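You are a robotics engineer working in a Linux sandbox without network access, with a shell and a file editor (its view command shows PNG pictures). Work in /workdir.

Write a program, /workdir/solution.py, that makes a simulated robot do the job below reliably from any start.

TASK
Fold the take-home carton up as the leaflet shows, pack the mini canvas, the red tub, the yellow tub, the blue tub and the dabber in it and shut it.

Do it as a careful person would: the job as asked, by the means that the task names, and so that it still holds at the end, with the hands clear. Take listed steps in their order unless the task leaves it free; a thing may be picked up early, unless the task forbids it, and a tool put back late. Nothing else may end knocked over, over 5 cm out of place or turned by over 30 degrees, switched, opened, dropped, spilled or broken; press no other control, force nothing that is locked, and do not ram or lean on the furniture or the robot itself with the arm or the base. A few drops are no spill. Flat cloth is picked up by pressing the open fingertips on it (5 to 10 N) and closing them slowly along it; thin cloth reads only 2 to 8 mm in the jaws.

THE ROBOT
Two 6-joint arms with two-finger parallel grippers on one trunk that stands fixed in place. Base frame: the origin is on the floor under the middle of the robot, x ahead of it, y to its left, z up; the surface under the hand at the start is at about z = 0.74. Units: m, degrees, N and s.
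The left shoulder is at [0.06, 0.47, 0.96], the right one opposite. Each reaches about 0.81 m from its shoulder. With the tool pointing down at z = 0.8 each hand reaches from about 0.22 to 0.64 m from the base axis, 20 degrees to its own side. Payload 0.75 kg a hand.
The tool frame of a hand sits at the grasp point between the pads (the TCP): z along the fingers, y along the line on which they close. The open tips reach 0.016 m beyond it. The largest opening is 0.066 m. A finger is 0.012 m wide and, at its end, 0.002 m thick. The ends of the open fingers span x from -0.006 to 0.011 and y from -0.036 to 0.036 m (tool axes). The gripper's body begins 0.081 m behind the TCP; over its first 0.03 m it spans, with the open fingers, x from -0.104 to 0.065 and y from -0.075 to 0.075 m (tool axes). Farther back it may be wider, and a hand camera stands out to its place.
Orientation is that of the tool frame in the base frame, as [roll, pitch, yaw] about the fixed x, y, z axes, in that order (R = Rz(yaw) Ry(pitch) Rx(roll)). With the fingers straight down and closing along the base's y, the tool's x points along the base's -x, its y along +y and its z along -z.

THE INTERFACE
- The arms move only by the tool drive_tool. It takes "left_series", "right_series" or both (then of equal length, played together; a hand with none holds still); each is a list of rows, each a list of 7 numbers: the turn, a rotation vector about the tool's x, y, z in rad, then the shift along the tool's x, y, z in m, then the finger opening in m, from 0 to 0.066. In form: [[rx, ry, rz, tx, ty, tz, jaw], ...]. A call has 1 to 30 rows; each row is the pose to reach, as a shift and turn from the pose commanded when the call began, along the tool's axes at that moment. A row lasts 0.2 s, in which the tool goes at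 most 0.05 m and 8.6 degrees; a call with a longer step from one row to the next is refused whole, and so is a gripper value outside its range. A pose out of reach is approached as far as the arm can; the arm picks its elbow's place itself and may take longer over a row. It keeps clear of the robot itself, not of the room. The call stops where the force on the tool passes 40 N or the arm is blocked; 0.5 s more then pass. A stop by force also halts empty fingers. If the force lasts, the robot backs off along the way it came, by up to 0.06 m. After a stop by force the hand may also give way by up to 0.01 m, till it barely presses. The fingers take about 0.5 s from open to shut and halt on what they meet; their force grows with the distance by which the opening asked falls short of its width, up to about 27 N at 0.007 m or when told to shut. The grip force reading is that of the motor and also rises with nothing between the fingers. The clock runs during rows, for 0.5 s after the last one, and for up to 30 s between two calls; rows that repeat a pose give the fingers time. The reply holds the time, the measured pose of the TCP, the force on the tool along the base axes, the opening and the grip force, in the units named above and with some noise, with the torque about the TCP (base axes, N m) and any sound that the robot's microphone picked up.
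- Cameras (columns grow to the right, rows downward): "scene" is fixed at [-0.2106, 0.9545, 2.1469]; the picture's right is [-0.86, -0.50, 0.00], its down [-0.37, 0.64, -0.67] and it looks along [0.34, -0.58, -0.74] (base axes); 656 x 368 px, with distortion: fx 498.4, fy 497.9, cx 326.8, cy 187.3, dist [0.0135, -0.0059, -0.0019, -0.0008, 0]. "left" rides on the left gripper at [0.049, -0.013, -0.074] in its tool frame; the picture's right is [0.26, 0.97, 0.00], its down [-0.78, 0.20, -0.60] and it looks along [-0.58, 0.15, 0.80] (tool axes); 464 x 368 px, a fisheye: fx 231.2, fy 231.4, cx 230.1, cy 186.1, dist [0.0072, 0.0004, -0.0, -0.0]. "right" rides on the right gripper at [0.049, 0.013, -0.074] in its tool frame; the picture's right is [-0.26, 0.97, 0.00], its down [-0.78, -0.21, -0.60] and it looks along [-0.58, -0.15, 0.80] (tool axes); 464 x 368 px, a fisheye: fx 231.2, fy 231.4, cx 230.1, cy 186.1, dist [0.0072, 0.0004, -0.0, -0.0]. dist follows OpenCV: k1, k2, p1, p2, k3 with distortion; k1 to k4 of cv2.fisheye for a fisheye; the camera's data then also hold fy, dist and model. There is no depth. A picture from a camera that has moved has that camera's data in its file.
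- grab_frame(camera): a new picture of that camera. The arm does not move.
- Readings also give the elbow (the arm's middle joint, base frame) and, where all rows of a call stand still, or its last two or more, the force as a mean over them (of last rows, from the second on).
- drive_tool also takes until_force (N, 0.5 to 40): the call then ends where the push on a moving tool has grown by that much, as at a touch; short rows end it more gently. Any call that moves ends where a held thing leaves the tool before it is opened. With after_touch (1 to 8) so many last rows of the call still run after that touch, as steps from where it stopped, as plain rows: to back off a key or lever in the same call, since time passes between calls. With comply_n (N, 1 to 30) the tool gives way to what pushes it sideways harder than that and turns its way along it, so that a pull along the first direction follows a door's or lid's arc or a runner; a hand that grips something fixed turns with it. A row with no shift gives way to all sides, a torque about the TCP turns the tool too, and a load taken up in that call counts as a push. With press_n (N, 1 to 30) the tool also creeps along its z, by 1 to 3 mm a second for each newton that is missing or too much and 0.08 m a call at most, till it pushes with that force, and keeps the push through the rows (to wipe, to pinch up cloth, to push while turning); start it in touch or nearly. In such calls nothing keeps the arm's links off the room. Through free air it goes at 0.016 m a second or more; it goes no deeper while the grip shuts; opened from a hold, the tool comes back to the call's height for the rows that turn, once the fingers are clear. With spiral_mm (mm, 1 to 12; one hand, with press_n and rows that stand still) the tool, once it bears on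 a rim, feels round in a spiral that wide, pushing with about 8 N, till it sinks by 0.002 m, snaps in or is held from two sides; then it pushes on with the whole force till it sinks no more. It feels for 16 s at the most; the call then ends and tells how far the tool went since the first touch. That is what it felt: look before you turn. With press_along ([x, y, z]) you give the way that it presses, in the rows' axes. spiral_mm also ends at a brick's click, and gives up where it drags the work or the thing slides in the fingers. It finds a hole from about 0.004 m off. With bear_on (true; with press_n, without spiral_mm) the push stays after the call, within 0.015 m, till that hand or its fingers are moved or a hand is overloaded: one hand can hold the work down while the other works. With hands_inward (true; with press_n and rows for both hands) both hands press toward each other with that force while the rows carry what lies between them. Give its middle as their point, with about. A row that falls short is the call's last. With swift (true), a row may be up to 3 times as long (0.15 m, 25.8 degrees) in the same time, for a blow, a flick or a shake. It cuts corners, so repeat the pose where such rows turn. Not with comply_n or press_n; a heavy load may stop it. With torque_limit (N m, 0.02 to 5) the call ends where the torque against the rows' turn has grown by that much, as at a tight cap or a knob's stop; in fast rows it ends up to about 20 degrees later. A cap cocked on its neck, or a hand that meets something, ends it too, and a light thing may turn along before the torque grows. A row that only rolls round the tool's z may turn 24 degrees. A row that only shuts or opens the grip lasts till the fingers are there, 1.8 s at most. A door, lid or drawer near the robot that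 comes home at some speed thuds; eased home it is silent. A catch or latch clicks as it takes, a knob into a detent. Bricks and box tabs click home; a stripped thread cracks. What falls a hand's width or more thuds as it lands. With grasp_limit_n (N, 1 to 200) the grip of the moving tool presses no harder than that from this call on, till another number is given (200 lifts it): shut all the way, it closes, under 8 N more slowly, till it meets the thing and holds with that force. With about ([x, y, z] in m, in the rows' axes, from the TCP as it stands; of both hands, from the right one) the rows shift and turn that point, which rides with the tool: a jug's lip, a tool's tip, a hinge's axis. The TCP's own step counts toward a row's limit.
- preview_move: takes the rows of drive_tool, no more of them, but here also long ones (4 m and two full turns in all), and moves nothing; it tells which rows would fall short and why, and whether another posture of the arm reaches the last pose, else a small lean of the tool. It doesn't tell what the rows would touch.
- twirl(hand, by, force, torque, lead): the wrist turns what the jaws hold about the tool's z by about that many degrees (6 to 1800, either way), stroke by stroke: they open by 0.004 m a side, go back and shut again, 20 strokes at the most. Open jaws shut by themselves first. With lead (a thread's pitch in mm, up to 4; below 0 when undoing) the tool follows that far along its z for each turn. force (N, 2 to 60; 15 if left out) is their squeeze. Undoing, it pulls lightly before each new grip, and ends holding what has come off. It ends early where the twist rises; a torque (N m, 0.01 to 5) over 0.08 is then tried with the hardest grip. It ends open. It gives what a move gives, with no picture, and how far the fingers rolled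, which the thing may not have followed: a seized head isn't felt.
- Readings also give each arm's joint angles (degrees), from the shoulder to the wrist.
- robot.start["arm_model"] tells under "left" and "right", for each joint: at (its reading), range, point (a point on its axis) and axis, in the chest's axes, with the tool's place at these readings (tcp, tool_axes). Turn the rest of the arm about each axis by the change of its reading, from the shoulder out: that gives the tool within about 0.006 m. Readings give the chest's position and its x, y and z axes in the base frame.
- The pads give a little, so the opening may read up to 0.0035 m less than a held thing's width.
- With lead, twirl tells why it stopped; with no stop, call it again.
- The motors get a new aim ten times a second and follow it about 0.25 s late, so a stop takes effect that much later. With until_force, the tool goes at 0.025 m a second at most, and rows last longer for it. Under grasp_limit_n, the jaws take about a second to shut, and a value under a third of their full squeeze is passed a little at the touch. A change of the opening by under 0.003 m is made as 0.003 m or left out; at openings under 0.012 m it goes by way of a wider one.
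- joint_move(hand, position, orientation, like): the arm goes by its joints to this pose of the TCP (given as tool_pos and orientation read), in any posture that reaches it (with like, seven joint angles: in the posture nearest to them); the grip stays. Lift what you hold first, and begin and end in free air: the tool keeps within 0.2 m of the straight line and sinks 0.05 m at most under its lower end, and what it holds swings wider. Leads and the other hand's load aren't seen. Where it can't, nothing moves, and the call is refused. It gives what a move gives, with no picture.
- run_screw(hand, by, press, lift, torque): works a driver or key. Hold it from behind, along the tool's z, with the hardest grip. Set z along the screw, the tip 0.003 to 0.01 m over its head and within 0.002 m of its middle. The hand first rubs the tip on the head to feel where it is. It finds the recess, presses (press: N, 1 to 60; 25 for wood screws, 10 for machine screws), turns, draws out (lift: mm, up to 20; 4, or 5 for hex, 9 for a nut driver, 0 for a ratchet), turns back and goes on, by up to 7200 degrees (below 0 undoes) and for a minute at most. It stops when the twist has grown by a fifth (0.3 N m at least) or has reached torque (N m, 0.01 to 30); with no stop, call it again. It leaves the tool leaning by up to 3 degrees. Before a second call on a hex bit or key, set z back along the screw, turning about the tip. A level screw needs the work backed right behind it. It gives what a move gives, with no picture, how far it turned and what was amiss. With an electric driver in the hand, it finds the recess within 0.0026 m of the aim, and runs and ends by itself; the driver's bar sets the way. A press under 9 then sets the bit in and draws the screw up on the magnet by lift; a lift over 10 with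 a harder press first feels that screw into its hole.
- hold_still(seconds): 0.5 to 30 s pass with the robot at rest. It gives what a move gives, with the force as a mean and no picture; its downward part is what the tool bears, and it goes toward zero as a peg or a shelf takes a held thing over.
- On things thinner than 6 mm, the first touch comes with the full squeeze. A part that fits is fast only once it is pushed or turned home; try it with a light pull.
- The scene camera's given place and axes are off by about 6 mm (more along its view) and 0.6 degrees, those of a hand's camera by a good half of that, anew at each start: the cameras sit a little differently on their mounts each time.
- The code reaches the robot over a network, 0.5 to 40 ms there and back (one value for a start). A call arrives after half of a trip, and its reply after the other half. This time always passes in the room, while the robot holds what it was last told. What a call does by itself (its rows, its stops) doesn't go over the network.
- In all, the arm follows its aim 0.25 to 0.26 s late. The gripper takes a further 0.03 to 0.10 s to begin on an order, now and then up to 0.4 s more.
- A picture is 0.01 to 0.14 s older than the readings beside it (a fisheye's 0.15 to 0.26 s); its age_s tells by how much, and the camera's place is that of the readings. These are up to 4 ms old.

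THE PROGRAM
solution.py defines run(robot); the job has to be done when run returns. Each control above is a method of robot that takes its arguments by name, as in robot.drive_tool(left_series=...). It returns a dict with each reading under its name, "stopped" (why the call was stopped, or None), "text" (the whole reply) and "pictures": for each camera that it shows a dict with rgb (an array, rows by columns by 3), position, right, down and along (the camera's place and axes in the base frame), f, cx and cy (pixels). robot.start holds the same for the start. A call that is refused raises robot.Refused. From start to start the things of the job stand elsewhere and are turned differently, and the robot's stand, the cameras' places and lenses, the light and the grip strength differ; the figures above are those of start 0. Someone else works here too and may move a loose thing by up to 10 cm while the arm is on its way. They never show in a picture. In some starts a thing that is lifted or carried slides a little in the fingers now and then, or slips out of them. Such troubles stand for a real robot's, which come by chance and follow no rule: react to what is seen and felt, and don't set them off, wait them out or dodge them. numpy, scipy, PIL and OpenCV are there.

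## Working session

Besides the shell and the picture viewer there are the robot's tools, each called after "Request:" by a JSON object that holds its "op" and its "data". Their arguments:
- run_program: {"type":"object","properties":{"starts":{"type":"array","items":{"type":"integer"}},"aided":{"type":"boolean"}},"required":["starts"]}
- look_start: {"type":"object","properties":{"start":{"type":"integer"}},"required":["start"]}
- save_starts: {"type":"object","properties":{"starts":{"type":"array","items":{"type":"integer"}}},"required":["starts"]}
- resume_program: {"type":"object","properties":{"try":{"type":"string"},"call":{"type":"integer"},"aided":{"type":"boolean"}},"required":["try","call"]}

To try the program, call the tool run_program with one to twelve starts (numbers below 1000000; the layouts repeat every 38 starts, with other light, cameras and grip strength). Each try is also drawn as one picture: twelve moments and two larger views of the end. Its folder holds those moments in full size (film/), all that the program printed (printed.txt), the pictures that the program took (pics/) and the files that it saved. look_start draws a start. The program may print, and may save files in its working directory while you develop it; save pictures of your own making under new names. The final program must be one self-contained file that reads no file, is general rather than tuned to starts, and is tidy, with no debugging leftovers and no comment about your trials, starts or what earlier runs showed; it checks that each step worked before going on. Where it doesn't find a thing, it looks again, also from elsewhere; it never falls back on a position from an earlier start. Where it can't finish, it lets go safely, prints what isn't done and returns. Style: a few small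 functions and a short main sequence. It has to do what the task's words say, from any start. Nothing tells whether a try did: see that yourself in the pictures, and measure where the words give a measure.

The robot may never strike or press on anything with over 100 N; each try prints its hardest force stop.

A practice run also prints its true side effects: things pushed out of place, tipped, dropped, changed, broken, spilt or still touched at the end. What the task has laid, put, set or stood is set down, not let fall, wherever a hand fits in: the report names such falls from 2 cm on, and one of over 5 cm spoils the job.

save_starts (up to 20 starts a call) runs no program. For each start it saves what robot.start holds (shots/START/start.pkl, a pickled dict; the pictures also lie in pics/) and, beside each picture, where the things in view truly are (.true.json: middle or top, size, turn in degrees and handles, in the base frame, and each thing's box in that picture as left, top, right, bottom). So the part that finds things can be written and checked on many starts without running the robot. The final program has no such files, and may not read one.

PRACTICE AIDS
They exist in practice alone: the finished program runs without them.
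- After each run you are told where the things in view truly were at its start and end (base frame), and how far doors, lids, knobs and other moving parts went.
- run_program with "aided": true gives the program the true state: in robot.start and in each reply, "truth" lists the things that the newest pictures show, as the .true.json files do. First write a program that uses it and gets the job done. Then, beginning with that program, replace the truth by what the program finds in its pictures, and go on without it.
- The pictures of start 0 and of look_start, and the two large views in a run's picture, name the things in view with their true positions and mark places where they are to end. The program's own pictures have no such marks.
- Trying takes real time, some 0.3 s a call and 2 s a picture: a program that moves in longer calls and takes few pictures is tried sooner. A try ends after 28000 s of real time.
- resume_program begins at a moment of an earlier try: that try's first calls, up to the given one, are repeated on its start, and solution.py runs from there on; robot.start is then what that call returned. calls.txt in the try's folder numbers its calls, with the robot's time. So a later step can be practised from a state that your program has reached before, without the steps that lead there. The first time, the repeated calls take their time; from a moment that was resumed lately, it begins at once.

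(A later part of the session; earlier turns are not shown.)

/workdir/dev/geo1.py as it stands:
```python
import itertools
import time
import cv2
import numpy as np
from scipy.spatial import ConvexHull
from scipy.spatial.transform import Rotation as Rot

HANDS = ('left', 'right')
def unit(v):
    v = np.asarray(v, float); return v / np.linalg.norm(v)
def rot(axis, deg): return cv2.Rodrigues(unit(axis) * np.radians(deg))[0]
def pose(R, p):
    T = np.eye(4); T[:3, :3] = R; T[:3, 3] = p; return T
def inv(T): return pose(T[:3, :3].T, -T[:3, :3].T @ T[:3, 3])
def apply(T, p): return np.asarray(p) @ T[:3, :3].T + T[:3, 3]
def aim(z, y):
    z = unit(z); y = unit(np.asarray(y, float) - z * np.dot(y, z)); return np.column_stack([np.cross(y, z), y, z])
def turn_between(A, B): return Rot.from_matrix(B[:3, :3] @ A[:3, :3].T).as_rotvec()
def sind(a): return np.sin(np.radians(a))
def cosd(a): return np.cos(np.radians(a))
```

```bash
cd /workdir; for s in 8 18 15 11 10 14; do echo "=== $s"; grep -e RESULT -e '!!' -e holds -e Error runs/029_start$s/log.txt | sed 's/RESULT //; s/dn\[0 0 0.0 /dn[/; s/heavy/H/; s/tilt/t/; s/firm/f/; s/crow/c/; s/lean/l/' | cut -c1-215; done
```

```text
=== 8
  holds 12.3 reads [-7. 13. 28.]
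sideR H1 t-8 f5 c12 l0: dn[Fz3 g0.0] in[-3 -1 0.1 Fz2 g5.8] pr22[-3 -1 -0.9 Fz28 g2.7] 5[-1 -2 11.1 Fz-2 g5.3 a7.1] 22[-4 -4 18.8 Fz-6 g6.6 a16.6] rest 7.8 [ 0. -3.] -1.0
  holds 15.0 reads [ -5. -10.  28.]
   !! 52 stopped in row 2 (right hand): the force on the tool passed its limit at 40 N ; 
wingR H1 t-8 f5 c12 l0: dn[Fz12 g0.0] in[-3 1 0.5 Fz2 g0.1] pr23[-3 1 0.2 Fz28 g3.9] 5[-3 1 10.2 Fz-3 g4.8 a2.6] 22[-7 5 16.6 Fz-8 g5.7 a11.5] rest 0.1 [ 5. -2.] 3.0
wingR H1 t-8 f5 c0 l0: dn[Fz6 g0.1] in[-6 1 0.9 Fz1 g6.1] pr20[-4 2 0.2 Fz28 g0.1] 5[-6 1 2.4 Fz-6 g5.7 a2.7] 22[-9 5 11.4 Fz-8 g7.0 a14.9] rest 3.4 [4. 2.] 2.0
  holds 10.0 reads [ -6. -12.  25.]
flap H1 t-8 f8 c12 l0: dn[Fz3 g0.0] in[0 -2 0.3 Fz7 g8.9] pr17[0 -2 0.1 Fz25 g6.6] 5[1 -1 13.5 Fz-6 g7.6 a-0.1] 22[1 -2 25.6 Fz-5 g7.1 a-0.1] rest -0.1 [0. 0.] 0.0
flap H1 t-8 f5 c12 l0: dn[Fz8 g0.1] in[-0 -2 -0.3 Fz6 g5.0] pr18[-1 -1 -0.7 Fz27 g2.7] 5[1 -0 14.0 Fz-7 g3.5 a-0.1] 22[0 -1 25.4 Fz-6 g3.7 a-0.1] rest 0.1 [0. 0.] 0.0
flap H0 t-8 f8 c12 l0: dn[Fz7 g0.4] in[-0 -5 0.3 Fz8 g7.0] 5[1 -4 15.3 Fz-6 g7.4 a-0.6] 22[1 -5 24.6 Fz-5 g5.9 a-0.6] rest -0.1 [0. 0.] 0.0
flap H1 t-4 f8 c0 l0: dn[Fz9 g0.4] in[-0 -4 0.2 Fz6 g7.5] pr22[-0 -4 -0.1 Fz26 g6.9] 5[2 -5 7.1 Fz-6 g8.3 a-0.1] 22[2 -5 17.4 Fz-6 g8.4 a-0.1] rest 0.2 [-1.  0.] 0.0
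=== 18
  holds 14.9 reads [-4. 10. 27.]
sideR H0 t-4 f8 c12 l0: dn[Fz1 g0.0] in[-4 -1 -0.2 Fz5 g6.4] 5[-3 -1 9.0 Fz-4 g8.8 a2.5] 22[-31 15 21.0 Fz-2 g0.2 a0.0] rest 0.0 [-2. -2.] -1.0
sideR H1 t-8 f5 c0 l0: dn[Fz3 g0.1] in[-3 -0 0.6 Fz3 g4.9] pr19[-2 -0 0.2 Fz29 g0.5] 5[-3 -0 4.6 Fz-5 g5.6 a4.7] 22[-32 17 12.0 Fz-4 g0.1 a0.3] rest 0.3 [-1. -2.] -1.0
sideR H1 t-4 f8 c12 l0: dn[Fz4 g0.0] in[-3 -0 0.9 Fz3 g7.3] pr19[-2 -1 0.9 Fz28 g4.1] 5[-2 -1 10.7 Fz-4 g8.2 a3.1] 22[-6 -3 23.2 Fz-5 g8.1 a18.6] rest 12.9 [-1. -1.] 0.0
  holds 15.4 reads [-3. -6. 27.]
wingR H0 t-8 f5 c12 l0: dn[Fz4 g0.2] in[-2 0 0.5 Fz1 g6.3] 5[-0 1 8.5 Fz-4 g4.8 a1.2] 22[-3 4 18.0 Fz-7 g6.8 a14.5] rest 0.0 [3. 2.] 1.0
wingR H1 t-4 f5 c0 l0: dn[Fz3 g0.1] in[-1 1 0.1 Fz2 g5.3] pr21[-0 1 -0.1 Fz27 g2.7] 5[-1 1 2.1 Fz-6 g4.2 a2.7] 22[-4 4 11.1 Fz-8 g6.0 a15.4] rest 0.3 [3. 2.] 2.0
   !! 111 stopped in row 3 (right hand): the force on the tool passed its limit at 40 N ; 
wingR H1 t-4 f8 c12 l0: dn[Fz11 g0.1] in[-10 3 1.3 Fz2 g6.3] pr21[-10 4 1.0 Fz30 g5.6] 5[-9 3 9.6 Fz-2 g5.9 a0.8] 22[-52 -23 17.2 Fz-3 g0.1 a1.5] rest 1.5 [ 15. -12.] 2.0
wingR H1 t-4 f5 c12 l0: dn[Fz12 g0.0] in[-6 0 0.3 Fz1 g5.6] pr21[-5 0 -0.1 Fz28 g2.6] 5[-5 1 10.9 Fz-3 g4.4 a6.0] 22[-8 4 16.9 Fz-8 g6.4 a13.9] rest 6.1 [4. 3.] 2.0
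  holds 14.6 reads [-0. -5. 28.]
flap H1 t-8 f8 c12 l0: dn[Fz4 g0.0] in[1 -7 0.3 Fz9 g6.1] pr20[1 -7 0.1 Fz28 g5.3] 5[1 -7 14.4 Fz-6 g5.6 a-1.0] 22[1 -8 25.3 Fz-5 g6.3 a-1.0] rest -0.4 [0. 0.] 0.0
flap H0 t-4 f8 c0 l0: dn[Fz6 g0.4] in[-1 -2 -0.1 Fz4 g1.0] 5[-0 -4 3.3 Fz-7 g6.5 a-0.4] 22[-0 -5 14.7 Fz-7 g7.0 a-0.3] rest 0.4 [ 0. -2.] 0.0
flap H0 t-8 f5 c12 l0: dn[Fz2 g0.1] in[-1 -5 -0.3 Fz4 g4.1] 5[-1 -5 13.2 Fz-7 g5.6 a0.1] 22[-1 -5 24.2 Fz-7 g5.0 a1.5] rest 1.1 [0. 0.] 0.0
flap H1 t-8 f8 c12 l0: dn[Fz7 g0.5] in[1 -6 -0.1 Fz7 g7.4] pr16[2 -6 -0.2 Fz28 g5.8] 5[1 -6 12.3 Fz-7 g6.8 a0.6] 22[1 -6 23.0 Fz-6 g6.2 a0.6] rest 1.3 [0. 0.] 0.0
=== 15
  holds 12.6 reads [-5. 11. 28.]
sideR H1 t-4 f8 c12 l0: dn[Fz2 g0.0] in[-5 -2 -0.8 Fz3 g8.0] pr19[-5 -3 -0.9 Fz27 g4.0] 5[-4 -4 6.5 Fz-4 g4.3 a0.6] 22[-8 -6 18.4 Fz-6 g4.0 a14.0] rest 2.8 [-1. -3.] -1.0
  holds 12.1 reads [ -8. -16.  27.]
wingR H1 t-8 f5 c0 l0: dn[Fz9 g0.2] in[-5 -0 0.5 Fz4 g5.1] pr21[-4 0 0.4 Fz27 g3.0] 5[-6 -0 2.3 Fz-5 g6.6 a1.8] 22[-8 3 9.7 Fz-8 g7.5 a12.4] rest 1.8 [3. 3.] 2.0
  holds 16.0 reads [-5. -9. 28.]
flap H1 t-4 f5 c12 l0: dn[Fz6 g0.7] in[1 -5 0.1 Fz8 g5.4] pr17[1 -5 -0.1 Fz27 g5.7] 5[-1 -4 11.0 Fz-6 g5.7 a-0.0] 22[-1 -4 22.3 Fz-6 g5.0 a0.8] rest 1.2 [0. 0.] 0.0
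   !! 91 stopped in row 2 (right hand): the force on the tool passed its limit at 42 N ; 
flap H0 t-8 f8 c12 l0: dn[Fz2 g0.1] in[-1 -6 -0.0 Fz8 g6.9] 5[-2 -5 1.8 Fz3 g0.2 a1.0] 22[-3 -8 21.7 Fz-6 g0.3 a-0.1] rest 0.4 [ 0. -3.] 0.0
flap H1 t-4 f5 c12 l0: dn[Fz8 g0.0] in[1 -5 -0.2 Fz15 g0.1] pr13[1 -5 -0.3 Fz26 g0.3] 5[-1 -4 9.9 Fz-7 g0.1 a0.3] 22[-1 -5 19.4 Fz-7 g0.1 a0.3] rest 0.3 [ 0. -2.] 0.0
flap H0 t-8 f8 c0 l0: dn[Fz12 g0.0] in[0 -8 -0.3 Fz13 g0.4] 5[2 -9 2.5 Fz-8 g0.1 a0.2] 22[4 -10 13.4 Fz-6 g0.5 a0.2] rest 1.1 [-3. -2.] -1.0
=== 11
  holds 10.0 reads [-7. 16. 25.]
sideR H1 t-4 f8 c12 l0: dn[Fz8 g0.1] in[-4 -3 1.2 Fz3 g8.0] pr20[-3 -4 1.1 Fz26 g6.0] 5[-2 -4 9.1 Fz-3 g7.7 a0.7] 22[-38 20 18.1 Fz-5 g0.0 a0.1] rest 0.1 [-2. -4.] -2.0
sideR H0 t-8 f8 c12 l0: dn[Fz14 g0.0] in[-2 -1 0.8 Fz5 g5.4] 5[-5 -3 9.0 Fz-3 g5.6 a0.9] 22[-12 -6 20.6 Fz-5 g5.4 a13.5] rest 0.0 [-6.  1.] -2.0
sideR H1 t-8 f5 c12 l0: dn[Fz6 g0.1] in[-4 0 0.9 Fz5 g5.3] pr19[-4 0 1.0 Fz27 g2.4] 5[-3 -0 8.9 Fz-5 g4.6 a1.1] 22[-34 20 18.2 Fz-5 g0.0 a0.0] rest 0.0 [-1. -1.] -1.0
sideR H0 t-4 f5 c12 l0: dn[Fz6 g0.0] in[-2 -1 0.4 Fz2 g4.8] 5[-2 -2 10.2 Fz-2 g4.8 a3.0] 22[-31 13 17.4 Fz-4 g0.0 a-0.0] rest -0.0 [-2. -1.] 0.0
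  holds 15.7 reads [ -5. -12.  30.]
wingR H0 t-8 f5 c12 l-8: dn[Fz13 g0.1] in[-4 -1 0.3 Fz7 g4.7] 5[-3 -1 5.0 Fz-4 g5.5 a0.6] 22[-6 2 15.1 Fz-5 g6.2 a14.8] rest 1.1 [2. 1.] 1.0
wingR H1 t-4 f8 c0 l-8: dn[Fz12 g0.1] in[-4 -1 0.3 Fz7 g5.9] pr19[-4 -1 -0.1 Fz27 g5.5] 5[-5 0 2.9 Fz-4 g5.5 a3.9] 22[-8 2 14.0 Fz-4 g5.6 a20.7] rest 12.2 [2. 2.] 1.0
  holds 13.2 reads [ -7. -12.  27.]
flap H1 t-8 f8 c12 l0: dn[Fz9 g0.0] in[-0 -7 -0.1 Fz10 g5.9] pr18[-0 -7 -0.4 Fz30 g5.8] 5[-3 -2 9.6 Fz-7 g5.5 a-0.1] 22[-2 -3 20.5 Fz-6 g5.8 a0.2] rest 1.1 [1. 1.] 0.0
flap H1 t-4 f5 c0 l0: dn[Fz9 g1.0] in[1 -3 -0.4 Fz14 g5.7] pr17[1 -3 -0.7 Fz26 g5.0] 5[1 -7 4.8 Fz-7 g5.2 a1.1] 22[1 -7 15.5 Fz-6 g4.4 a1.1] rest 1.0 [0. 0.] 0.0
flap H1 t-8 f5 c12 l0: dn[Fz9 g1.1] in[1 -3 -0.1 Fz11 g4.4] pr19[0 -3 -0.7 Fz27 g3.2] 5[-3 2 10.7 Fz-6 g2.6 a0.8] 22[-3 1 21.7 Fz-6 g3.7 a0.8] rest 1.0 [0. 0.] 0.0
flap H1 t-4 f5 c0 l0: dn[Fz18 g0.8] in[1 -7 -0.0 Fz8 g4.9] pr18[1 -7 -0.5 Fz27 g4.3] 5[1 -7 2.5 Fz-6 g5.8 a0.8] 22[1 -7 14.7 Fz-6 g5.1 a0.8] rest 0.8 [-1.  0.] 0.0
=== 10
  holds 12.3 reads [-6. 10. 27.]
   !! 29 right hand out of reach: row 2 (row 2: joint 2 at its end (1 is at the shoulder); short by 0.018 m and 3.0 degrees)
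   !! 34 stopped in row 3 (right hand): the force on the tool passed its limit at 40 N ; 
sideR H1 t-8 f8 c12 l0: dn[Fz3 g0.1] in[-3 -1 0.7 Fz4 g7.1] pr20[-2 -1 0.4 Fz28 g4.7] 5[-1 -1 4.6 Fz14 g5.7 a0.3] 22[-5 -4 5.5 Fz2 g8.9 a0.4] rest 0.0 [-7. -4.] -2.0
sideR H0 t-8 f8 c0 l0: dn[Fz7 g0.0] in[-6 0 0.7 Fz5 g6.0] 5[-14 -1 1.7 Fz-4 g4.3 a0.5] 22[-39 13 10.7 Fz-3 g0.1 a0.1] rest 0.1 [-4. 12.] -2.0
sideR H0 t-8 f5 c0 l0: dn[Fz11 g0.2] in[-4 -1 0.2 Fz2 g4.2] 5[-6 -2 2.4 Fz-6 g4.3 a2.7] 22[-12 -6 10.8 Fz-8 g4.7 a11.1] rest 0.0 [-7. -2.] -3.0
sideR H0 t-8 f5 c0 l0: dn[Fz5 g0.0] in[-4 -0 0.4 Fz0 g5.1] 5[-7 -2 2.9 Fz-7 g4.2 a2.7] 22[-34 14 12.4 Fz-6 g0.1 a-0.0] rest -0.0 [-4. -1.] -1.0
  holds 13.5 reads [ -6. -10.  29.]
wingR H0 t-8 f5 c12 l0: dn[Fz6 g0.1] in[-4 0 0.7 Fz2 g5.8] 5[-2 -0 12.2 Fz-4 g5.5 a4.7] 22[-5 5 19.5 Fz-6 g5.7 a14.5] rest 3.9 [5. 3.] 1.0
  holds 13.4 reads [-6. -8. 28.]
flap H0 t-4 f5 c0 l0: dn[Fz8 g0.1] in[-0 -5 0.6 Fz8 g4.6] 5[-0 -5 4.0 Fz-5 g6.0 a-0.0] 22[-1 -6 15.0 Fz-6 g6.0 a-0.0] rest 0.0 [1. 2.] 1.0
flap H0 t-4 f5 c0 l0: dn[Fz10 g0.2] in[1 -5 0.2 Fz10 g5.0] 5[1 -6 3.7 Fz-6 g5.3 a0.0] 22[2 -7 16.0 Fz-6 g5.2 a0.0] rest 0.1 [-1.  0.] -1.0
flap H0 t-8 f8 c12 l0: dn[Fz6 g0.0] in[1 -2 0.1 Fz12 g6.0] 5[3 -1 13.0 Fz-6 g5.2 a-9.0] 22[3 -1 25.9 Fz-4 g5.4 a-7.5] rest -0.6 [1. 1.] 1.0
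flap H1 t-4 f5 c12 l0: dn[Fz7 g0.1] in[0 -4 0.5 Fz7 g5.4] pr18[0 -3 0.2 Fz26 g4.5] 5[2 -3 14.4 Fz-5 g5.8 a-0.6] 22[2 -3 26.4 Fz-5 g4.5 a-0.6] rest -0.4 [0. 0.] 0.0
=== 14
  holds 12.8 reads [-6. 13. 27.]
sideR H1 t-4 f8 c0 l0: dn[Fz8 g0.0] in[-4 -2 0.6 Fz1 g7.5] pr20[-4 -2 0.5 Fz27 g5.0] 5[-4 -2 3.3 Fz-6 g7.3 a3.3] 22[-8 -5 16.5 Fz-5 g6.9 a19.2] rest 11.0 [-1. -4.] -1.0
  holds 10.0 reads [ -5. -15.  25.]
wingR H1 t-8 f5 c12 l0: dn[Fz1 g0.0] in[-3 2 -0.3 Fz2 g4.6] pr18[-3 2 -0.3 Fz27 g1.1] 5[-2 3 10.9 Fz-1 g4.8 a6.9] 22[-5 7 15.4 Fz-7 g6.4 a13.1] rest 2.1 [5. 6.] 2.0
  holds 15.9 reads [-1. -4. 30.]
flap H1 t-4 f5 c0 l0: dn[Fz9 g0.4] in[1 -4 -0.2 Fz8 g5.4] pr14[1 -3 -0.2 Fz25 g5.0] 5[1 -4 3.7 Fz-6 g4.9 a0.0] 22[2 -4 15.6 Fz-6 g4.8 a0.0] rest 0.0 [0. 0.] 0.0
flap H0 t-8 f8 c0 l0: dn[Fz9 g1.2] in[1 -5 -0.0 Fz8 g8.1] 5[1 -5 2.7 Fz-8 g8.6 a-1.3] 22[2 -5 14.5 Fz-6 g8.6 a-1.3] rest -0.7 [-1.  0.] 0.0
flap H1 t-4 f5 c0 l0: dn[Fz10 g0.1] in[1 -3 -0.1 Fz13 g4.3] pr17[1 -3 -0.1 Fz27 g4.4] 5[1 -3 4.3 Fz-7 g5.1 a-0.7] 22[1 -3 15.2 Fz-7 g4.7 a-0.7] rest -0.4 [0. 0.] 0.0
flap H1 t-4 f5 c12 l0: dn[Fz13 g0.0] in[1 -1 -0.1 Fz15 g6.8] pr12[0 -1 -0.0 Fz26 g6.2] 5[-7 -16 13.1 Fz-6 g0.1 a-0.0] 22[-7 -16 23.7 Fz-6 g0.0 a-0.0] rest -0.0 [0. 0.] 0.0
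```

```bash
cd /workdir && cat sim/sim.py sim/states.py | cut -c1-260
```

```text
"""Local stand-in for the robot and the carton (development only)."""
import mujoco, numpy as np, cv2, copy, pickle
from scipy.spatial.transform import Rotation as Rot, Slerp
import types
K=types.ModuleType('K')
for f in ('core0','cam0','model0','kin0'): exec(open('/workdir/dev/'+f+'.py').read(),K.__dict__)
pose,inv,apply,rot,HANDS=K.pose,K.inv,K.apply,K.rot,K.HANDS
S=lambda a:' '.join('%.6g'%x for x in np.ravel(a))
def quat(R): return Rot.from_matrix(R).as_quat()[[3,0,1,2]]
NAME={'sideL':'left side','sideR':'right side','fearL':'left front ear','fearR':'right front ear','bearL':'left back ear','bearR':'right back ear','front':'front wall','top':'wall top','inner':'inner wall','back':'back wall','lid':'lid','flap':'lid flap','wing
LEN={'side':187,'fear':43,'bear':43,'fron':187,'top':180,'inne':180,'back':184,'lid':173,'flap':163,'wing':171}
DEF=dict(mu_f=1.1,mu_t=.7,mu_c=.4,My=.0035,ear=4.3,limit=178,neg=-60,setk=.52,kp=[58,175,150,60,37,10.4],fr=[.2,2.6,1.3,.6,.25,.13],sag=.76,off=0.,edge=.28,C=(.40,-.08,0.),seed=0,items=None,boards=None)
LIM=np.array([[-175,175],[-104,70],[2,178],[-175,175],[-105,126],[-175,175]])
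def xml(P):
    A=[];B=[];act=[];eq=[];ex=[]
    for s,n in((1,'p'),(-1,'m')):
        v=[(x,s*y,z) for z,xs,ys in((16,(-1.2,8.6),(0,2.2)),(-60,(-27.5,24.5),(7,33))) for x in xs for y in ys]
        A.append(f'<mesh name="f{n}" vertex="{S(np.array(v)/1000)}"/>')
    for h in HANDS:
        ct,ca=(2,1|4|8) if h=='left' else (4,1|2|8)
        def g(name,body,rgb='.25 .25 .28',mu=.5): return f'<geom name="{h}:{name}" {body} contype="{ct}" conaffinity="{ca}" rgba="{rgb} 1" priority="2" friction="{mu} .002 .0001" mass="0"/>'
        def box(name,x,y,z,rgb='.3 .3 .33'):
            b=np.array([x,y,z])/1000; return g(name,f'type="box" pos="{S(b.mean(1))}" size="{S(abs(b[:,1]-b[:,0])/2)}"',rgb)
        I=lambda m,p='0 0 0',i=1e-3:f'<inertial pos="{p}" mass="{m}" diaginertia="{i} {i} {i}"/>'
        def J(i,ax): return f'<joint name="{h}{i}" axis="{ax}" damping="{P["kp"][i]*.1}" armature="{[.1,.395,.383,.14,.02,.01][i]}" frictionloss="{P["fr"][i]}" solreffriction=".004 1" solimpfriction=".99 .999 .001"/>'
        col='.45 .2 .2' if h=='right' else '.2 .25 .5'
        fing=''.join(f'<body name="{h}f{n}" gravcomp="1">{I(.05,i=1e-5)}<joint name="{h}f{n}" type="slide" axis="0 {s} 0" range="-.0005 .0331" armature=".2" damping="150"/>{g("finger"+n,f"""type="mesh" mesh="f{n}" """,col,P["mu_f"])}{box("root"+n,(-25,22),(s*7
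        B.append(f'''<body pos="{S(K.SHOULDER[h])}" gravcomp="1">{I(.5)}{J(0,"0 0 1")}
<body gravcomp="1">{I(.8,".02 0 .2",.007)}{J(1,"0 1 0")}{g("upper",'type="capsule" size=".028" fromto="0 0 0 0 0 .3"')}
<body pos=".06 0 .3" gravcomp="1">{I(.3,".1 0 0")}{J(2,"0 1 0")}{g("fore",'type="capsule" size=".028" fromto="0 0 0 .3 0 0"')}
<body pos=".2 0 0" gravcomp="1">{I(.4,".05 0 0")}{J(3,"1 0 0")}
<body pos=".1 0 0" gravcomp="1">{I(.12,".04 0 0",1e-4)}{J(4,"0 1 0")}
<body gravcomp="1">{I(.6,".1 0 0")}{J(5,"1 0 0")}
<body name="{h}" pos="{K.HAND} 0 0" quat="{S(quat(K.TOOL))}">
{box("rail",(-20,20),(-75,75),(-103,-81))}{box("motor",(-35,15),(-16,16),(-140,-95))}{box("housing",(-104,-45),(-28,28),(-142,-98))}{box("fisheye",(20,65),(-28,28),(-99,-76),".1 .4 .1")}
{g("wrist",'type="capsule" size=".03" fromto="0 0 -.14 0 0 -.2"')}{fing}</body></body></body></body></body></body></body>''')
        act+= [f'<position joint="{h}{i}" kp="{P["kp"][i]}"/>' for i in range(6)]+[f'<position joint="{h}fp" kp="15400" forcelimited="true" forcerange="-54 54"/>']
        eq.append(f'<joint joint1="{h}fp" joint2="{h}fm" solref=".004 1" solimp=".999 .9999 .001"/>')
    def panel(n):
        par,hp,ax,o=K.PANELS[n]
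        if n=='inner': polys=[np.array([(-89.7,-151.5),(89.7,-151.5),(86.6,-196.1),(-86.6,-196.1)])/1000]
        else: polys=[o]
        t=f'<body name="{n}" '+(f'pos="{P["C"][0]} {P["C"][1]} .74" quat="{S(quat(rot([0,0,1],P["C"][2])))}"><freejoint name="base"/>' if par is None else
           f'><joint name="{n}" pos="{S(hp)}" axis="{S(ax)}" range="{P["neg"]} {100 if n in("top","inner") and P.get("stiff_top") else P["limit"]}" armature="3e-5" damping=".004" stiffness="1" frictionloss="{.012*LEN[n[:4]]/187}" solreflimit=".004 1" solimplim
        for k,o in enumerate(polys):
            A.append(f'<mesh name="{n}{k}" vertex="{S([(x,y,z) for x,y in o for z in (0,K.CARD)])}"/>')
            t+=f'<geom name="{n}" type="mesh" mesh="{n}{k}" density="170" contype="1" conaffinity="15" rgba=".95 .93 .88 1" friction="{P["mu_c"]} .002 .0001"/>'
        return t+''.join(panel(c) for c,p in K.PANELS.items() if p[0]==n)+'</body>'
    B.append(panel('base'))
    for a,b in(('front','inner'),('base','top')): ex.append(f'<exclude body1="{a}" body2="{b}"/>')
    for name,(x,y,yaw) in (P['items'] or {}).items():
        sh='type="cylinder" size=".018 .01"' if 'tub' in name else 'type="box" size=".035 .025 .008"' if 'canvas' in name else 'type="box" size=".045 .0085 .0085"'
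        B.append(f'<body name="{name}" pos="{x} {y} .7565" quat="{S(quat(rot([0,0,1],yaw)))}"><freejoint/><geom name="{name}" {sh} mass=".02" contype="1" conaffinity="15" rgba=".8 .5 .1 1" friction=".5"/></body>')
    W=''.join(f'<geom name="board{k}" type="box" size=".045 .12 .003" pos="{x} {y} .743" quat="{S(quat(rot([0,0,1],yaw)))}" contype="8" conaffinity="7" rgba=".5 .3 .15 1"/>' for k,(x,y,yaw) in enumerate(P['boards'] or []))
    return f'''<mujoco><option timestep=".002" cone="elliptic" impratio="10" integrator="implicitfast" noslip_iterations="0"><flag multiccd="enable"/></option>
<default><geom solref=".008 1" solimp=".995 .999 .0005" condim="3"/></default><asset>{"".join(A)}</asset><worldbody>
<geom name="table" type="box" pos="{P["edge"]+.5} 0 .72" size=".5 .8 .02" contype="8" conaffinity="7" priority="1" friction="{P["mu_t"]} .002 .0001" rgba=".5 .65 .58 1"/>
<geom name="platform" type="box" pos="0 0 .79" size=".18 .6 .04" contype="8" conaffinity="7" rgba=".35 .35 .35 1"/>{W}
{"".join(B)}</worldbody><contact>{"".join(ex)}</contact><equality>{"".join(eq)}</equality><actuator>{"".join(act)}</actuator></mujoco>'''
class Refused(Exception): pass
class Sim:
    Refused=Refused; is_sim=True
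    def __init__(s,**kw):
        s.P=P={**DEF,**kw}; s.m=m=mujoco.MjModel.from_xml_string(xml(P)); s.d=d=mujoco.MjData(m)
        s.rng=np.random.default_rng(P['seed'])
        s.off={h:s.rng.normal(size=6)*[.35,.35,.5,1.2,1.2,1.2]*P['off'] for h in HANDS}
        s.qa={h:m.joint(h+'0').qposadr[0] for h in HANDS}; s.va={h:m.joint(h+'0').dofadr[0] for h in HANDS}; s.ua={'left':0,'right':7}
        s.names=[n for n in K.PANELS if n!='base']; s.ca=np.array([m.joint(n).qposadr[0] for n in s.names]); s.cj=np.array([m.joint(n).id for n in s.names])
        s.My=np.array([P['My']*LEN[n[:4]]/187*(P['ear'] if 'ear' in n else 1) for n in s.names])
        s.hi=np.full(14,14.); s.rest=np.zeros(14); s.latched=False
        s.cmd={};s.q={};s.jaw={};s.limit={h:27. for h in HANDS}
        for h,p in(('left',[.33,.11,.98]),('right',[.40,-.23,.98])): s.place(h,pose(K.down(),p),.066)
        s.queue=[]; s.hits={}; s.frames=[]; s.watch=None; s.peak=0
        s.crease(); mujoco.mj_forward(m,d); s.wait(.1); s.start=s.reply(None)
    def place(s,h,T,jaw):
        q=K.solve(h,T)[0]; s.cmd[h]=T; s.q[h]=q; s.jaw[h]=jaw; a=s.qa[h]
        s.d.qpos[a:a+6]=s.mj(h,q); s.d.qpos[a+6:a+8]=jaw/2; s.d.ctrl[s.ua[h]:s.ua[h]+7]=[*s.mj(h,q),jaw/2]; s.queue=[]
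    def setfold(s,ang):
        for n,a in ang.items():
            i=s.names.index(n); s.d.qpos[s.ca[i]]=np.radians(a); s.rest[i]=a; s.hi[i]=a/.6+14; s.rest[i]=min(a,46) if a==90 else a
        s.crease(); mujoco.mj_forward(s.m,s.d)
    def mj(s,h,q): return np.radians(q+s.off[h]-[0,0,90,0,0,0])
    def joints(s,h): return np.degrees(s.d.qpos[s.qa[h]:s.qa[h]+6])-s.off[h]+[0,0,90,0,0,0]
    def ang(s): return dict(zip(s.names,np.degrees(s.d.qpos[s.ca])))
    def crease(s):
        th=np.degrees(s.d.qpos[s.ca]); k=s.P['setk']
        s.rest=np.maximum(s.rest,np.where(th>s.rest,.6*(th-14),-99)); s.rest=np.minimum(s.rest,np.where(th>0,th+12+.2*th,np.where(th<-14,.6*(th+14),th+14)))
        stiff=s.My*57.3; rest=s.rest.copy()
        i=[s.names.index(n) for n in('front','top','inner')]
        if not s.latched and abs(th[i[0]]-90)<6 and abs(th[i].sum()-270)<3 and abs(th[i[0]]+th[i[1]]-180)<20: s.latched=True; s.click=True
        if s.latched: rest[i]=90; stiff[i]=[10,3,3]
        s.m.jnt_stiffness[s.cj]=stiff; s.m.qpos_spring[s.ca]=np.radians(rest)
    def body(s,n): b=s.d.body(n); return pose(b.xmat.reshape(3,3),b.xpos)
    def wrench(s,h):
        q=s.joints(h); T,P,A=K.chain(h,q); J=np.vstack([np.cross(A,T[:3,3]-P).T,A.T]); u=s.ua[h]
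        tau=s.d.actuator_force[u:u+6]+s.d.qfrc_applied[s.va[h]:s.va[h]+6]*.5-np.array(s.P['kp'])*.1*s.d.qvel[s.va[h]:s.va[h]+6]
        W=np.diag([1,1,1,.02,.02,.02]); Jt=J.T@W
        return -W@np.linalg.solve(Jt.T@Jt+2e-3*np.eye(6),Jt.T@tau)
    def contacts(s):
        out={}; f=np.zeros(6)
        for i,c in enumerate(s.d.contact):
            mujoco.mj_contactForce(s.m,s.d,i,f); a,b=s.m.geom(c.geom1).name,s.m.geom(c.geom2).name
            F=c.frame.reshape(3,3).T@f[:3]
            if ':' in b and ':' not in a: a,b,F=b,a,-F
            out[a,b]=out.get((a,b),0)+F
        return out
    def touch(s):
        R=s.body('base')[:3,:3]
        return ' '.join(f'{a[0]+a[a.index(":"):] if ":" in a else a}>{b}{(R.T@F).round(0).astype(int).tolist()}'.replace(', ',',').replace('finger','') for (a,b),F in s.contacts().items() if np.linalg.norm(F)>.6 and 'table' not in (a,b) or (':' in a and np.lin
    def tick(s):
        """0.02 s"""
        s.queue.append({h:np.r_[s.mj(h,s.q[h]),s.jaw[h]/2-(.004 if s.jaw[h]<=0 else 0)] for h in HANDS})
        if len(s.queue)>7:
            c=s.queue.pop(0)
            for h in HANDS:
                u=s.ua[h]; s.d.ctrl[u:u+7]=c[h]; s.m.actuator_forcerange[u+6]=[-2*s.limit[h]-.1,54]
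                s.d.qfrc_applied[s.va[h]+1]=s.P['sag']
        for k in range(2): s.crease(); mujoco.mj_step(s.m,s.d,5)
        s.n=getattr(s,'n',0)+1
        if s.n%5==0:
            for (a,b),F in s.contacts().items():
                if ':' in a and ('finger' not in a or ':' in b or b=='platform'): s.hits[a,b]=max(s.hits.get((a,b),0),round(np.linalg.norm(F),1))
            if s.watch: s.watch(s)
    def wait(s,t):
        for _ in range(round(t/.02)): s.tick()
    def truth(s):
        C=s.body('base'); out=[dict(name='take-home carton',centre=apply(C,[0,0,.0014]).round(3).tolist(),yaw=round(float(np.degrees(np.arctan2(C[1,0],C[0,0])))),tilt=round(float(np.degrees(np.arccos(min(1,C[2,2]))))))]
        return out+[dict(name='take-home carton '+NAME[n],now=round(float(a),1)) for n,a in s.ang().items()]
    def reply(s,stopped,text=''):
        r=dict(stopped=stopped,text=text,clock=round(s.d.time,2),pictures={},truth=s.truth())
        if getattr(s,'click',False): r['text']+='\nsound: a click'; s.click=False
        for h in HANDS:
            q=s.joints(h); T=K.chain(h,q)[0]; w=s.wrench(h); a=s.qa[h]; qq=q*([-1,1,1,-1,1,-1] if h=='left' else 1)
            r.update({h+'_tool_pos':T[:3,3].round(4).tolist(),h+'_orientation':Rot.from_matrix(T[:3,:3]).as_euler('xyz',degrees=True).round(1).tolist(),h+'_wrist_force':w[:3].round(1).tolist(),h+'_ft_torque':w[3:].round(2).tolist(),
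              h+'_finger_gap':round(max(0,s.d.qpos[a+6]+s.d.qpos[a+7]),4),h+'_grasp_force':round(max(0,-s.d.actuator_force[s.ua[h]+6]/2),1),h+'_joint angles':np.insert(qq,2,0).round(1).tolist()})
        return r
    def ik(s,h,T):
        q,L=K.solve(h,T,s.q[h]); bad=(q<LIM[:,0])|(q>LIM[:,1])
        if L>.604: return None,'too far'
        if bad.any(): return None,f'joint {bad.argmax()} at its end {q.round(0)}'
        if abs(q-s.q[h]).max()>25: return None,f'posture {s.q[h].round(0)} {q.round(0)}'
        return q,''
    def drive_tool(s,left_series=None,right_series=None,until_force=None,grasp_limit_n=None,swift=False,**kw):
        assert not kw,kw
        ser={h:np.array(x) for h,x in(('left',left_series),('right',right_series)) if x is not None}; n=len(next(iter(ser.values())))
        if not 1<=n<=30 or any(len(x)!=n for x in ser.values()): raise Refused('rows')
        path={h:[s.cmd[h]]+[s.cmd[h]@pose(Rot.from_rotvec(r[:3]).as_matrix(),r[3:6]) for r in x] for h,x in ser.items()}
        k=3 if swift else 1
        for h,P in path.items():
            if (ser[h][:,6]<0).any() or (ser[h][:,6]>.066).any(): raise Refused('jaw')
            for a,b in zip(P,P[1:]):
                D=inv(a)@b; rv=np.degrees(Rot.from_matrix(D[:3,:3]).as_rotvec())
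                if np.linalg.norm(D[:3,3])>.05*k or np.linalg.norm(rv)>(24 if np.linalg.norm(rv[:2])<.01 else 8.6*k): raise Refused(f'long step {D[:3,3]} {rv}')
            if grasp_limit_n: s.limit[h]=min(27.,grasp_limit_n)
        F0={h:s.wrench(h)[:3] for h in ser}; stopped=None; text=''
        for i in range(n):
            D={h:inv(P[i])@P[i+1] for h,P in path.items()}; steps=10
            if until_force: steps=max(10,int(max(np.linalg.norm(x[:3,3]) for x in D.values())/.025/.02))
            j0=dict(s.jaw); rv={h:Rot.from_matrix(x[:3,:3]).as_rotvec() for h,x in D.items()}
            for t in np.arange(1,steps+1)/steps:
                for h in ser:
                    T=path[h][i]@pose(Rot.from_rotvec(rv[h]*t).as_matrix(),D[h][:3,3]*t); q,why=s.ik(h,T)
                    if q is None:
                        text=text or f'{h} hand out of reach: row {i+1} {why}'
                        q=s.q[h]+np.clip(np.clip(K.solve(h,T,s.q[h])[0],LIM[:,0],LIM[:,1])-s.q[h],-3,3)
                    s.q[h]=q; s.cmd[h]=T; s.jaw[h]=ser[h][i,6]
                s.tick()
                if s.n%2==0:
                    for h in ser:
                        F=s.wrench(h)[:3]; d=path[h][i+1][:3,3]-path[h][i][:3,3]; s.peak=max(s.peak,np.linalg.norm(F))
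                        if np.linalg.norm(F)>40 and np.linalg.norm(F)>np.linalg.norm(F0[h]): stopped='force'
                        if until_force and np.linalg.norm(d)>1e-6 and -(F-F0[h])@d/np.linalg.norm(d)>until_force: stopped='touch'
                if stopped: break
            if stopped: break
            if all(np.allclose(x,np.eye(4),atol=1e-7) for x in D.values()) and any(j0[h]!=s.jaw[h] for h in ser): s.wait(.4)
        if stopped:
            for h in ser: s.q[h]=s.joints(h); s.cmd[h]=K.chain(h,s.q[h])[0]
        s.wait(.5); return s.reply(stopped,text)
    def hold_still(s,seconds): s.wait(seconds); return s.reply(None)
    def picture(s,h):
        if not hasattr(Sim,'PIC'):
            Sim.PIC=pickle.load(open('/workdir/shots/3/start.pkl','rb'))['pictures']; x,y=np.meshgrid(np.arange(464),np.arange(368))
            Sim.RAY={k:K.Cam(Sim.PIC[k]).ray(np.c_[x.ravel(),y.ravel()]) for k in HANDS}
        sg=1 if h=='left' else -1
        M=pose(Rot.from_matrix(np.array([[.26*sg,.97,0],[-.78,.205*sg,-.6],[-.58,.15*sg,.8]]).T).as_matrix(),[.049,-.013*sg,-.074])
        E=s.body(h)@M; rays=Sim.RAY[h]@E[:3,:3].T; gid,dist,nrm=s.cast(E[:3,3],rays,(h+':fisheye',h+':rail','platform'))
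        im=s.m.geom_rgba[gid,:3].copy(); im[gid<0]=.6
        for i in np.unique(gid[gid>=0]):
            n=s.m.geom(i).name; j=np.flatnonzero(gid==i)
            if ':' in n: im[j]=.17
            if n in K.PANELS:
                F=s.body(n); p=apply(inv(F),E[:3,3]+rays[j]*dist[j,None]); im[j[abs(nrm[j]@F[:3,2])<.5]]=[.4,.3,.2]
                if n=='base':
                    for o in K.SLOTS: im[j[K.inside(o,p[:,:2])]]=[.3,.38,.35]
                else:
                    _,hp,ax,_=K.PANELS[n]; im[j[abs((p-hp)@np.cross(ax,[0,0,1]))<.001]]*=.88
        im=(im*(.6+.38*abs(nrm@K.unit([.3,.2,.9])))[:,None]).reshape(368,464,3)*255
        im=(cv2.GaussianBlur(im,(0,0),.8)+s.rng.normal(size=im.shape)*2).clip(0,255).astype(np.uint8)
        E=K.chain(h,s.joints(h))[0]@M
        return dict(Sim.PIC[h],rgb=im,position=E[:3,3],right=E[:3,0],down=E[:3,1],along=E[:3,2])
    def grab_frame(s,camera): return dict(s.reply(None),pictures={camera:s.picture(camera)})
    def state(s):
        keep={k:copy.deepcopy(v) for k,v in s.__dict__.items() if k not in('m','d','watch','frames')}
        return keep,s.d.qpos.copy(),s.d.qvel.copy(),s.d.ctrl.copy(),s.d.time
    def restore(s,st):
        s.__dict__.update(copy.deepcopy(st[0])); s.d.qpos[:],s.d.qvel[:],s.d.ctrl[:],s.d.time=st[1:]; s.crease(); mujoco.mj_forward(s.m,s.d)
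    def hulls(s):
        from scipy.spatial import ConvexHull
        H=[]; ring=np.c_[np.cos(np.arange(12)*np.pi/6),np.sin(np.arange(12)*np.pi/6)]
        for i in range(s.m.ngeom):
            t,z=s.m.geom_type[i],s.m.geom_size[i]
            if t==7: k=s.m.geom_dataid[i]; v=s.m.mesh_vert[s.m.mesh_vertadr[k]:][:s.m.mesh_vertnum[k]]
            elif t==6: v=np.array([(a,b,c) for a in(-1,1) for b in(-1,1) for c in(-1,1)])*z
            else: v=np.array([(*(r*z[0]*k),e*(z[1]+(z[0]*l if t==3 else 0))) for r in ring for e in(-1,1) for k,l in(((1,0),(.6,.8)) if t==3 else((1,0),))])
            H.append(np.unique(ConvexHull(v).equations.round(6),axis=0))
        return H
    def cast(s,eye,rays,hide=('platform',)):
        if not hasattr(Sim,'H') or len(Sim.H)!=s.m.ngeom: Sim.H=s.hulls()
        n=len(rays); gid=np.full(n,-1); dist=np.full(n,9.); nrm=np.zeros((n,3))
        for i,E in enumerate(Sim.H):
            if any(k in s.m.geom(i).name for k in hide): continue
            c=s.d.geom_xpos[i]-eye; R=s.d.geom_xmat[i].reshape(3,3); b=rays@c
            j=np.flatnonzero(c@c-b*b<s.m.geom_rbound[i]**2); N=E[:,:3]@R.T
            den=rays[j]@N.T; den[den==0]=1e-12; t=(N@c-E[:,3])/den
            tin=np.where(den<0,t,-9); k=tin.argmax(1); tin=tin.max(1); ok=(tin<np.where(den>0,t,9).min(1))&(tin>0)&(tin<dist[j])
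            j=j[ok]; gid[j]=i; dist[j]=tin[ok]; nrm[j]=N[k[ok]]
        return gid,dist,nrm
    def view(s,az=200,el=30,at=(0,0,30),width=.5,size=(320,240),tag=''):
        C=s.body('base'); c=C[:3,3]+np.array(at)/1000; d=-rot([0,0,1],az)@rot([0,1,0],-el)@[1,0,0]
        r=K.unit(np.cross(d,[0,0,1])); dn=np.cross(d,r); W,H=size; D=1.2
        x,y=np.meshgrid(np.arange(W)-W/2,np.arange(H)-H/2); rays=d*D+(x[...,None]*r+y[...,None]*dn)*width/W
        rays=(rays/np.linalg.norm(rays,axis=-1,keepdims=True)).reshape(-1,3)
        gid,dist,nrm=s.cast(c-d*D,rays,('platform','upper'))
        im=(s.m.geom_rgba[gid,:3]*(.55+.3*abs(nrm@K.unit([.3,.5,.8]))+.25*abs(nrm@d))[:,None]).clip(0,1); im[gid<0]=.85
        im=im.reshape(H,W,3); G=gid.reshape(H,W); e=(G!=np.roll(G,1,0))|(G!=np.roll(G,1,1)); im[e]*=.55
        im=np.ascontiguousarray((im[...,::-1]*255).astype(np.uint8)); cv2.putText(im,tag,(3,12),0,.42,(0,0,200),1)
        s.frames.append(im); return im
    def sheet(s,cols=4,fn='/workdir/scratch/a.png'):
        ims=list(s.frames)
        while len(ims)%cols: ims.append(ims[0]*0)
        cv2.imwrite(fn,np.vstack([np.hstack(ims[i:i+cols]) for i in range(0,len(ims),cols)]))
if __name__=='__main__':
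    import time; t=time.time(); s=Sim(); print(time.time()-t, s.m.body_subtreemass[s.m.body('base').id]); t=time.time(); s.wait(2); print(time.time()-t)
    print(s.reply(None)); t=time.time(); s.view(width=.9); s.setfold({n:90 for n in s.names if n not in('lid',)}); s.view(az=-60,width=.9); print(time.time()-t); s.wait(1); print(s.ang(),s.touch()); s.view(az=-60); s.sheet(3)
EARS=dict(sideL=75,sideR=75,fearL=98,fearR=98,bearL=98,bearR=98)
```

```bash
cd /workdir && ls && ls dev runs && wc -l dev/geo1.py dev/cam0.py dev/model0.py dev/kin0.py dev/track0.py dev/rig1.py dev/lab1.py dev/act4.py dev/g5.py && cat b.sh r.sh f.sh
```

```text
__pycache__
b.sh
dev
f.sh
pics
r.sh
runs
scratch
shots
sim
solution.py
start0
dev:
act1.py
act2.py
act3.py
act4.py
cam0.py
core0.py
e1.py
e2.py
e3.py
e4.py
e5.py
e6.py
e7.py
e8.py
e9.py
f1.py
f2.py
f3.py
f4.py
f5.py
f6.py
f7.py
f8.py
g1.py
g2.py
g3.py
g4.py
g5.py
g6.py
geo1.py
kin0.py
lab0.py
lab1.py
model0.py
p1.py
p2.py
p3.py
p4.py
rig1.py
track0.py

runs:
002_start0
003_start0
004_start15
005_start15
006_start15
007_start15
008_start15
009_start15
010_start15
011_start15
012_start15
013_start15
014_start3
014_start41
014_start79
015_start3
015_start41
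016_start3
017_start3
018_start3
019_start11
019_start15
019_start19
020_start15
021_start15
022_start15
023_start11
023_start15
023_start18
023_start19
024_start11
024_start15
024_start18
024_start49
024_start8
025_start10
025_start11
025_start18
025_start8
026_start10
026_start11
026_start18
026_start8
027_start11
027_start15
027_start8
028_start11
028_start15
028_start18
028_start8
029_start10
029_start11
029_start14
029_start15
029_start18
029_start8
   20 dev/geo1.py
   32 dev/cam0.py
   50 dev/model0.py
   25 dev/kin0.py
  141 dev/track0.py
  143 dev/rig1.py
   92 dev/lab1.py
  240 dev/act4.py
   25 dev/g5.py
  768 total
#!/bin/bash
cd /workdir/dev; cat geo1.py cam0.py model0.py kin0.py track0.py rig1.py lab1.py "$@" > ../solution.py; echo 'OPT={}' >> ../solution.py; python3 -m py_compile ../solution.py
#!/bin/bash
# r.sh try call files...
T=$1; N=$2; shift 2; /workdir/b.sh "$@"
python3 - <<PY
import pickle,glob
S=pickle.load(open(sorted(glob.glob('/workdir/runs/$T*'))[-1]+'/states.pkl','rb'))
open('/workdir/solution.py','a').write('\nRESUME=($N,%r)\n'%S[$N])
PY
#!/bin/bash
grep -v -e '^ see' -e '^  *[lr]:' -e '^ *$' -e ' lay t' -e 'back t' "$@" | cut -c1-165
```

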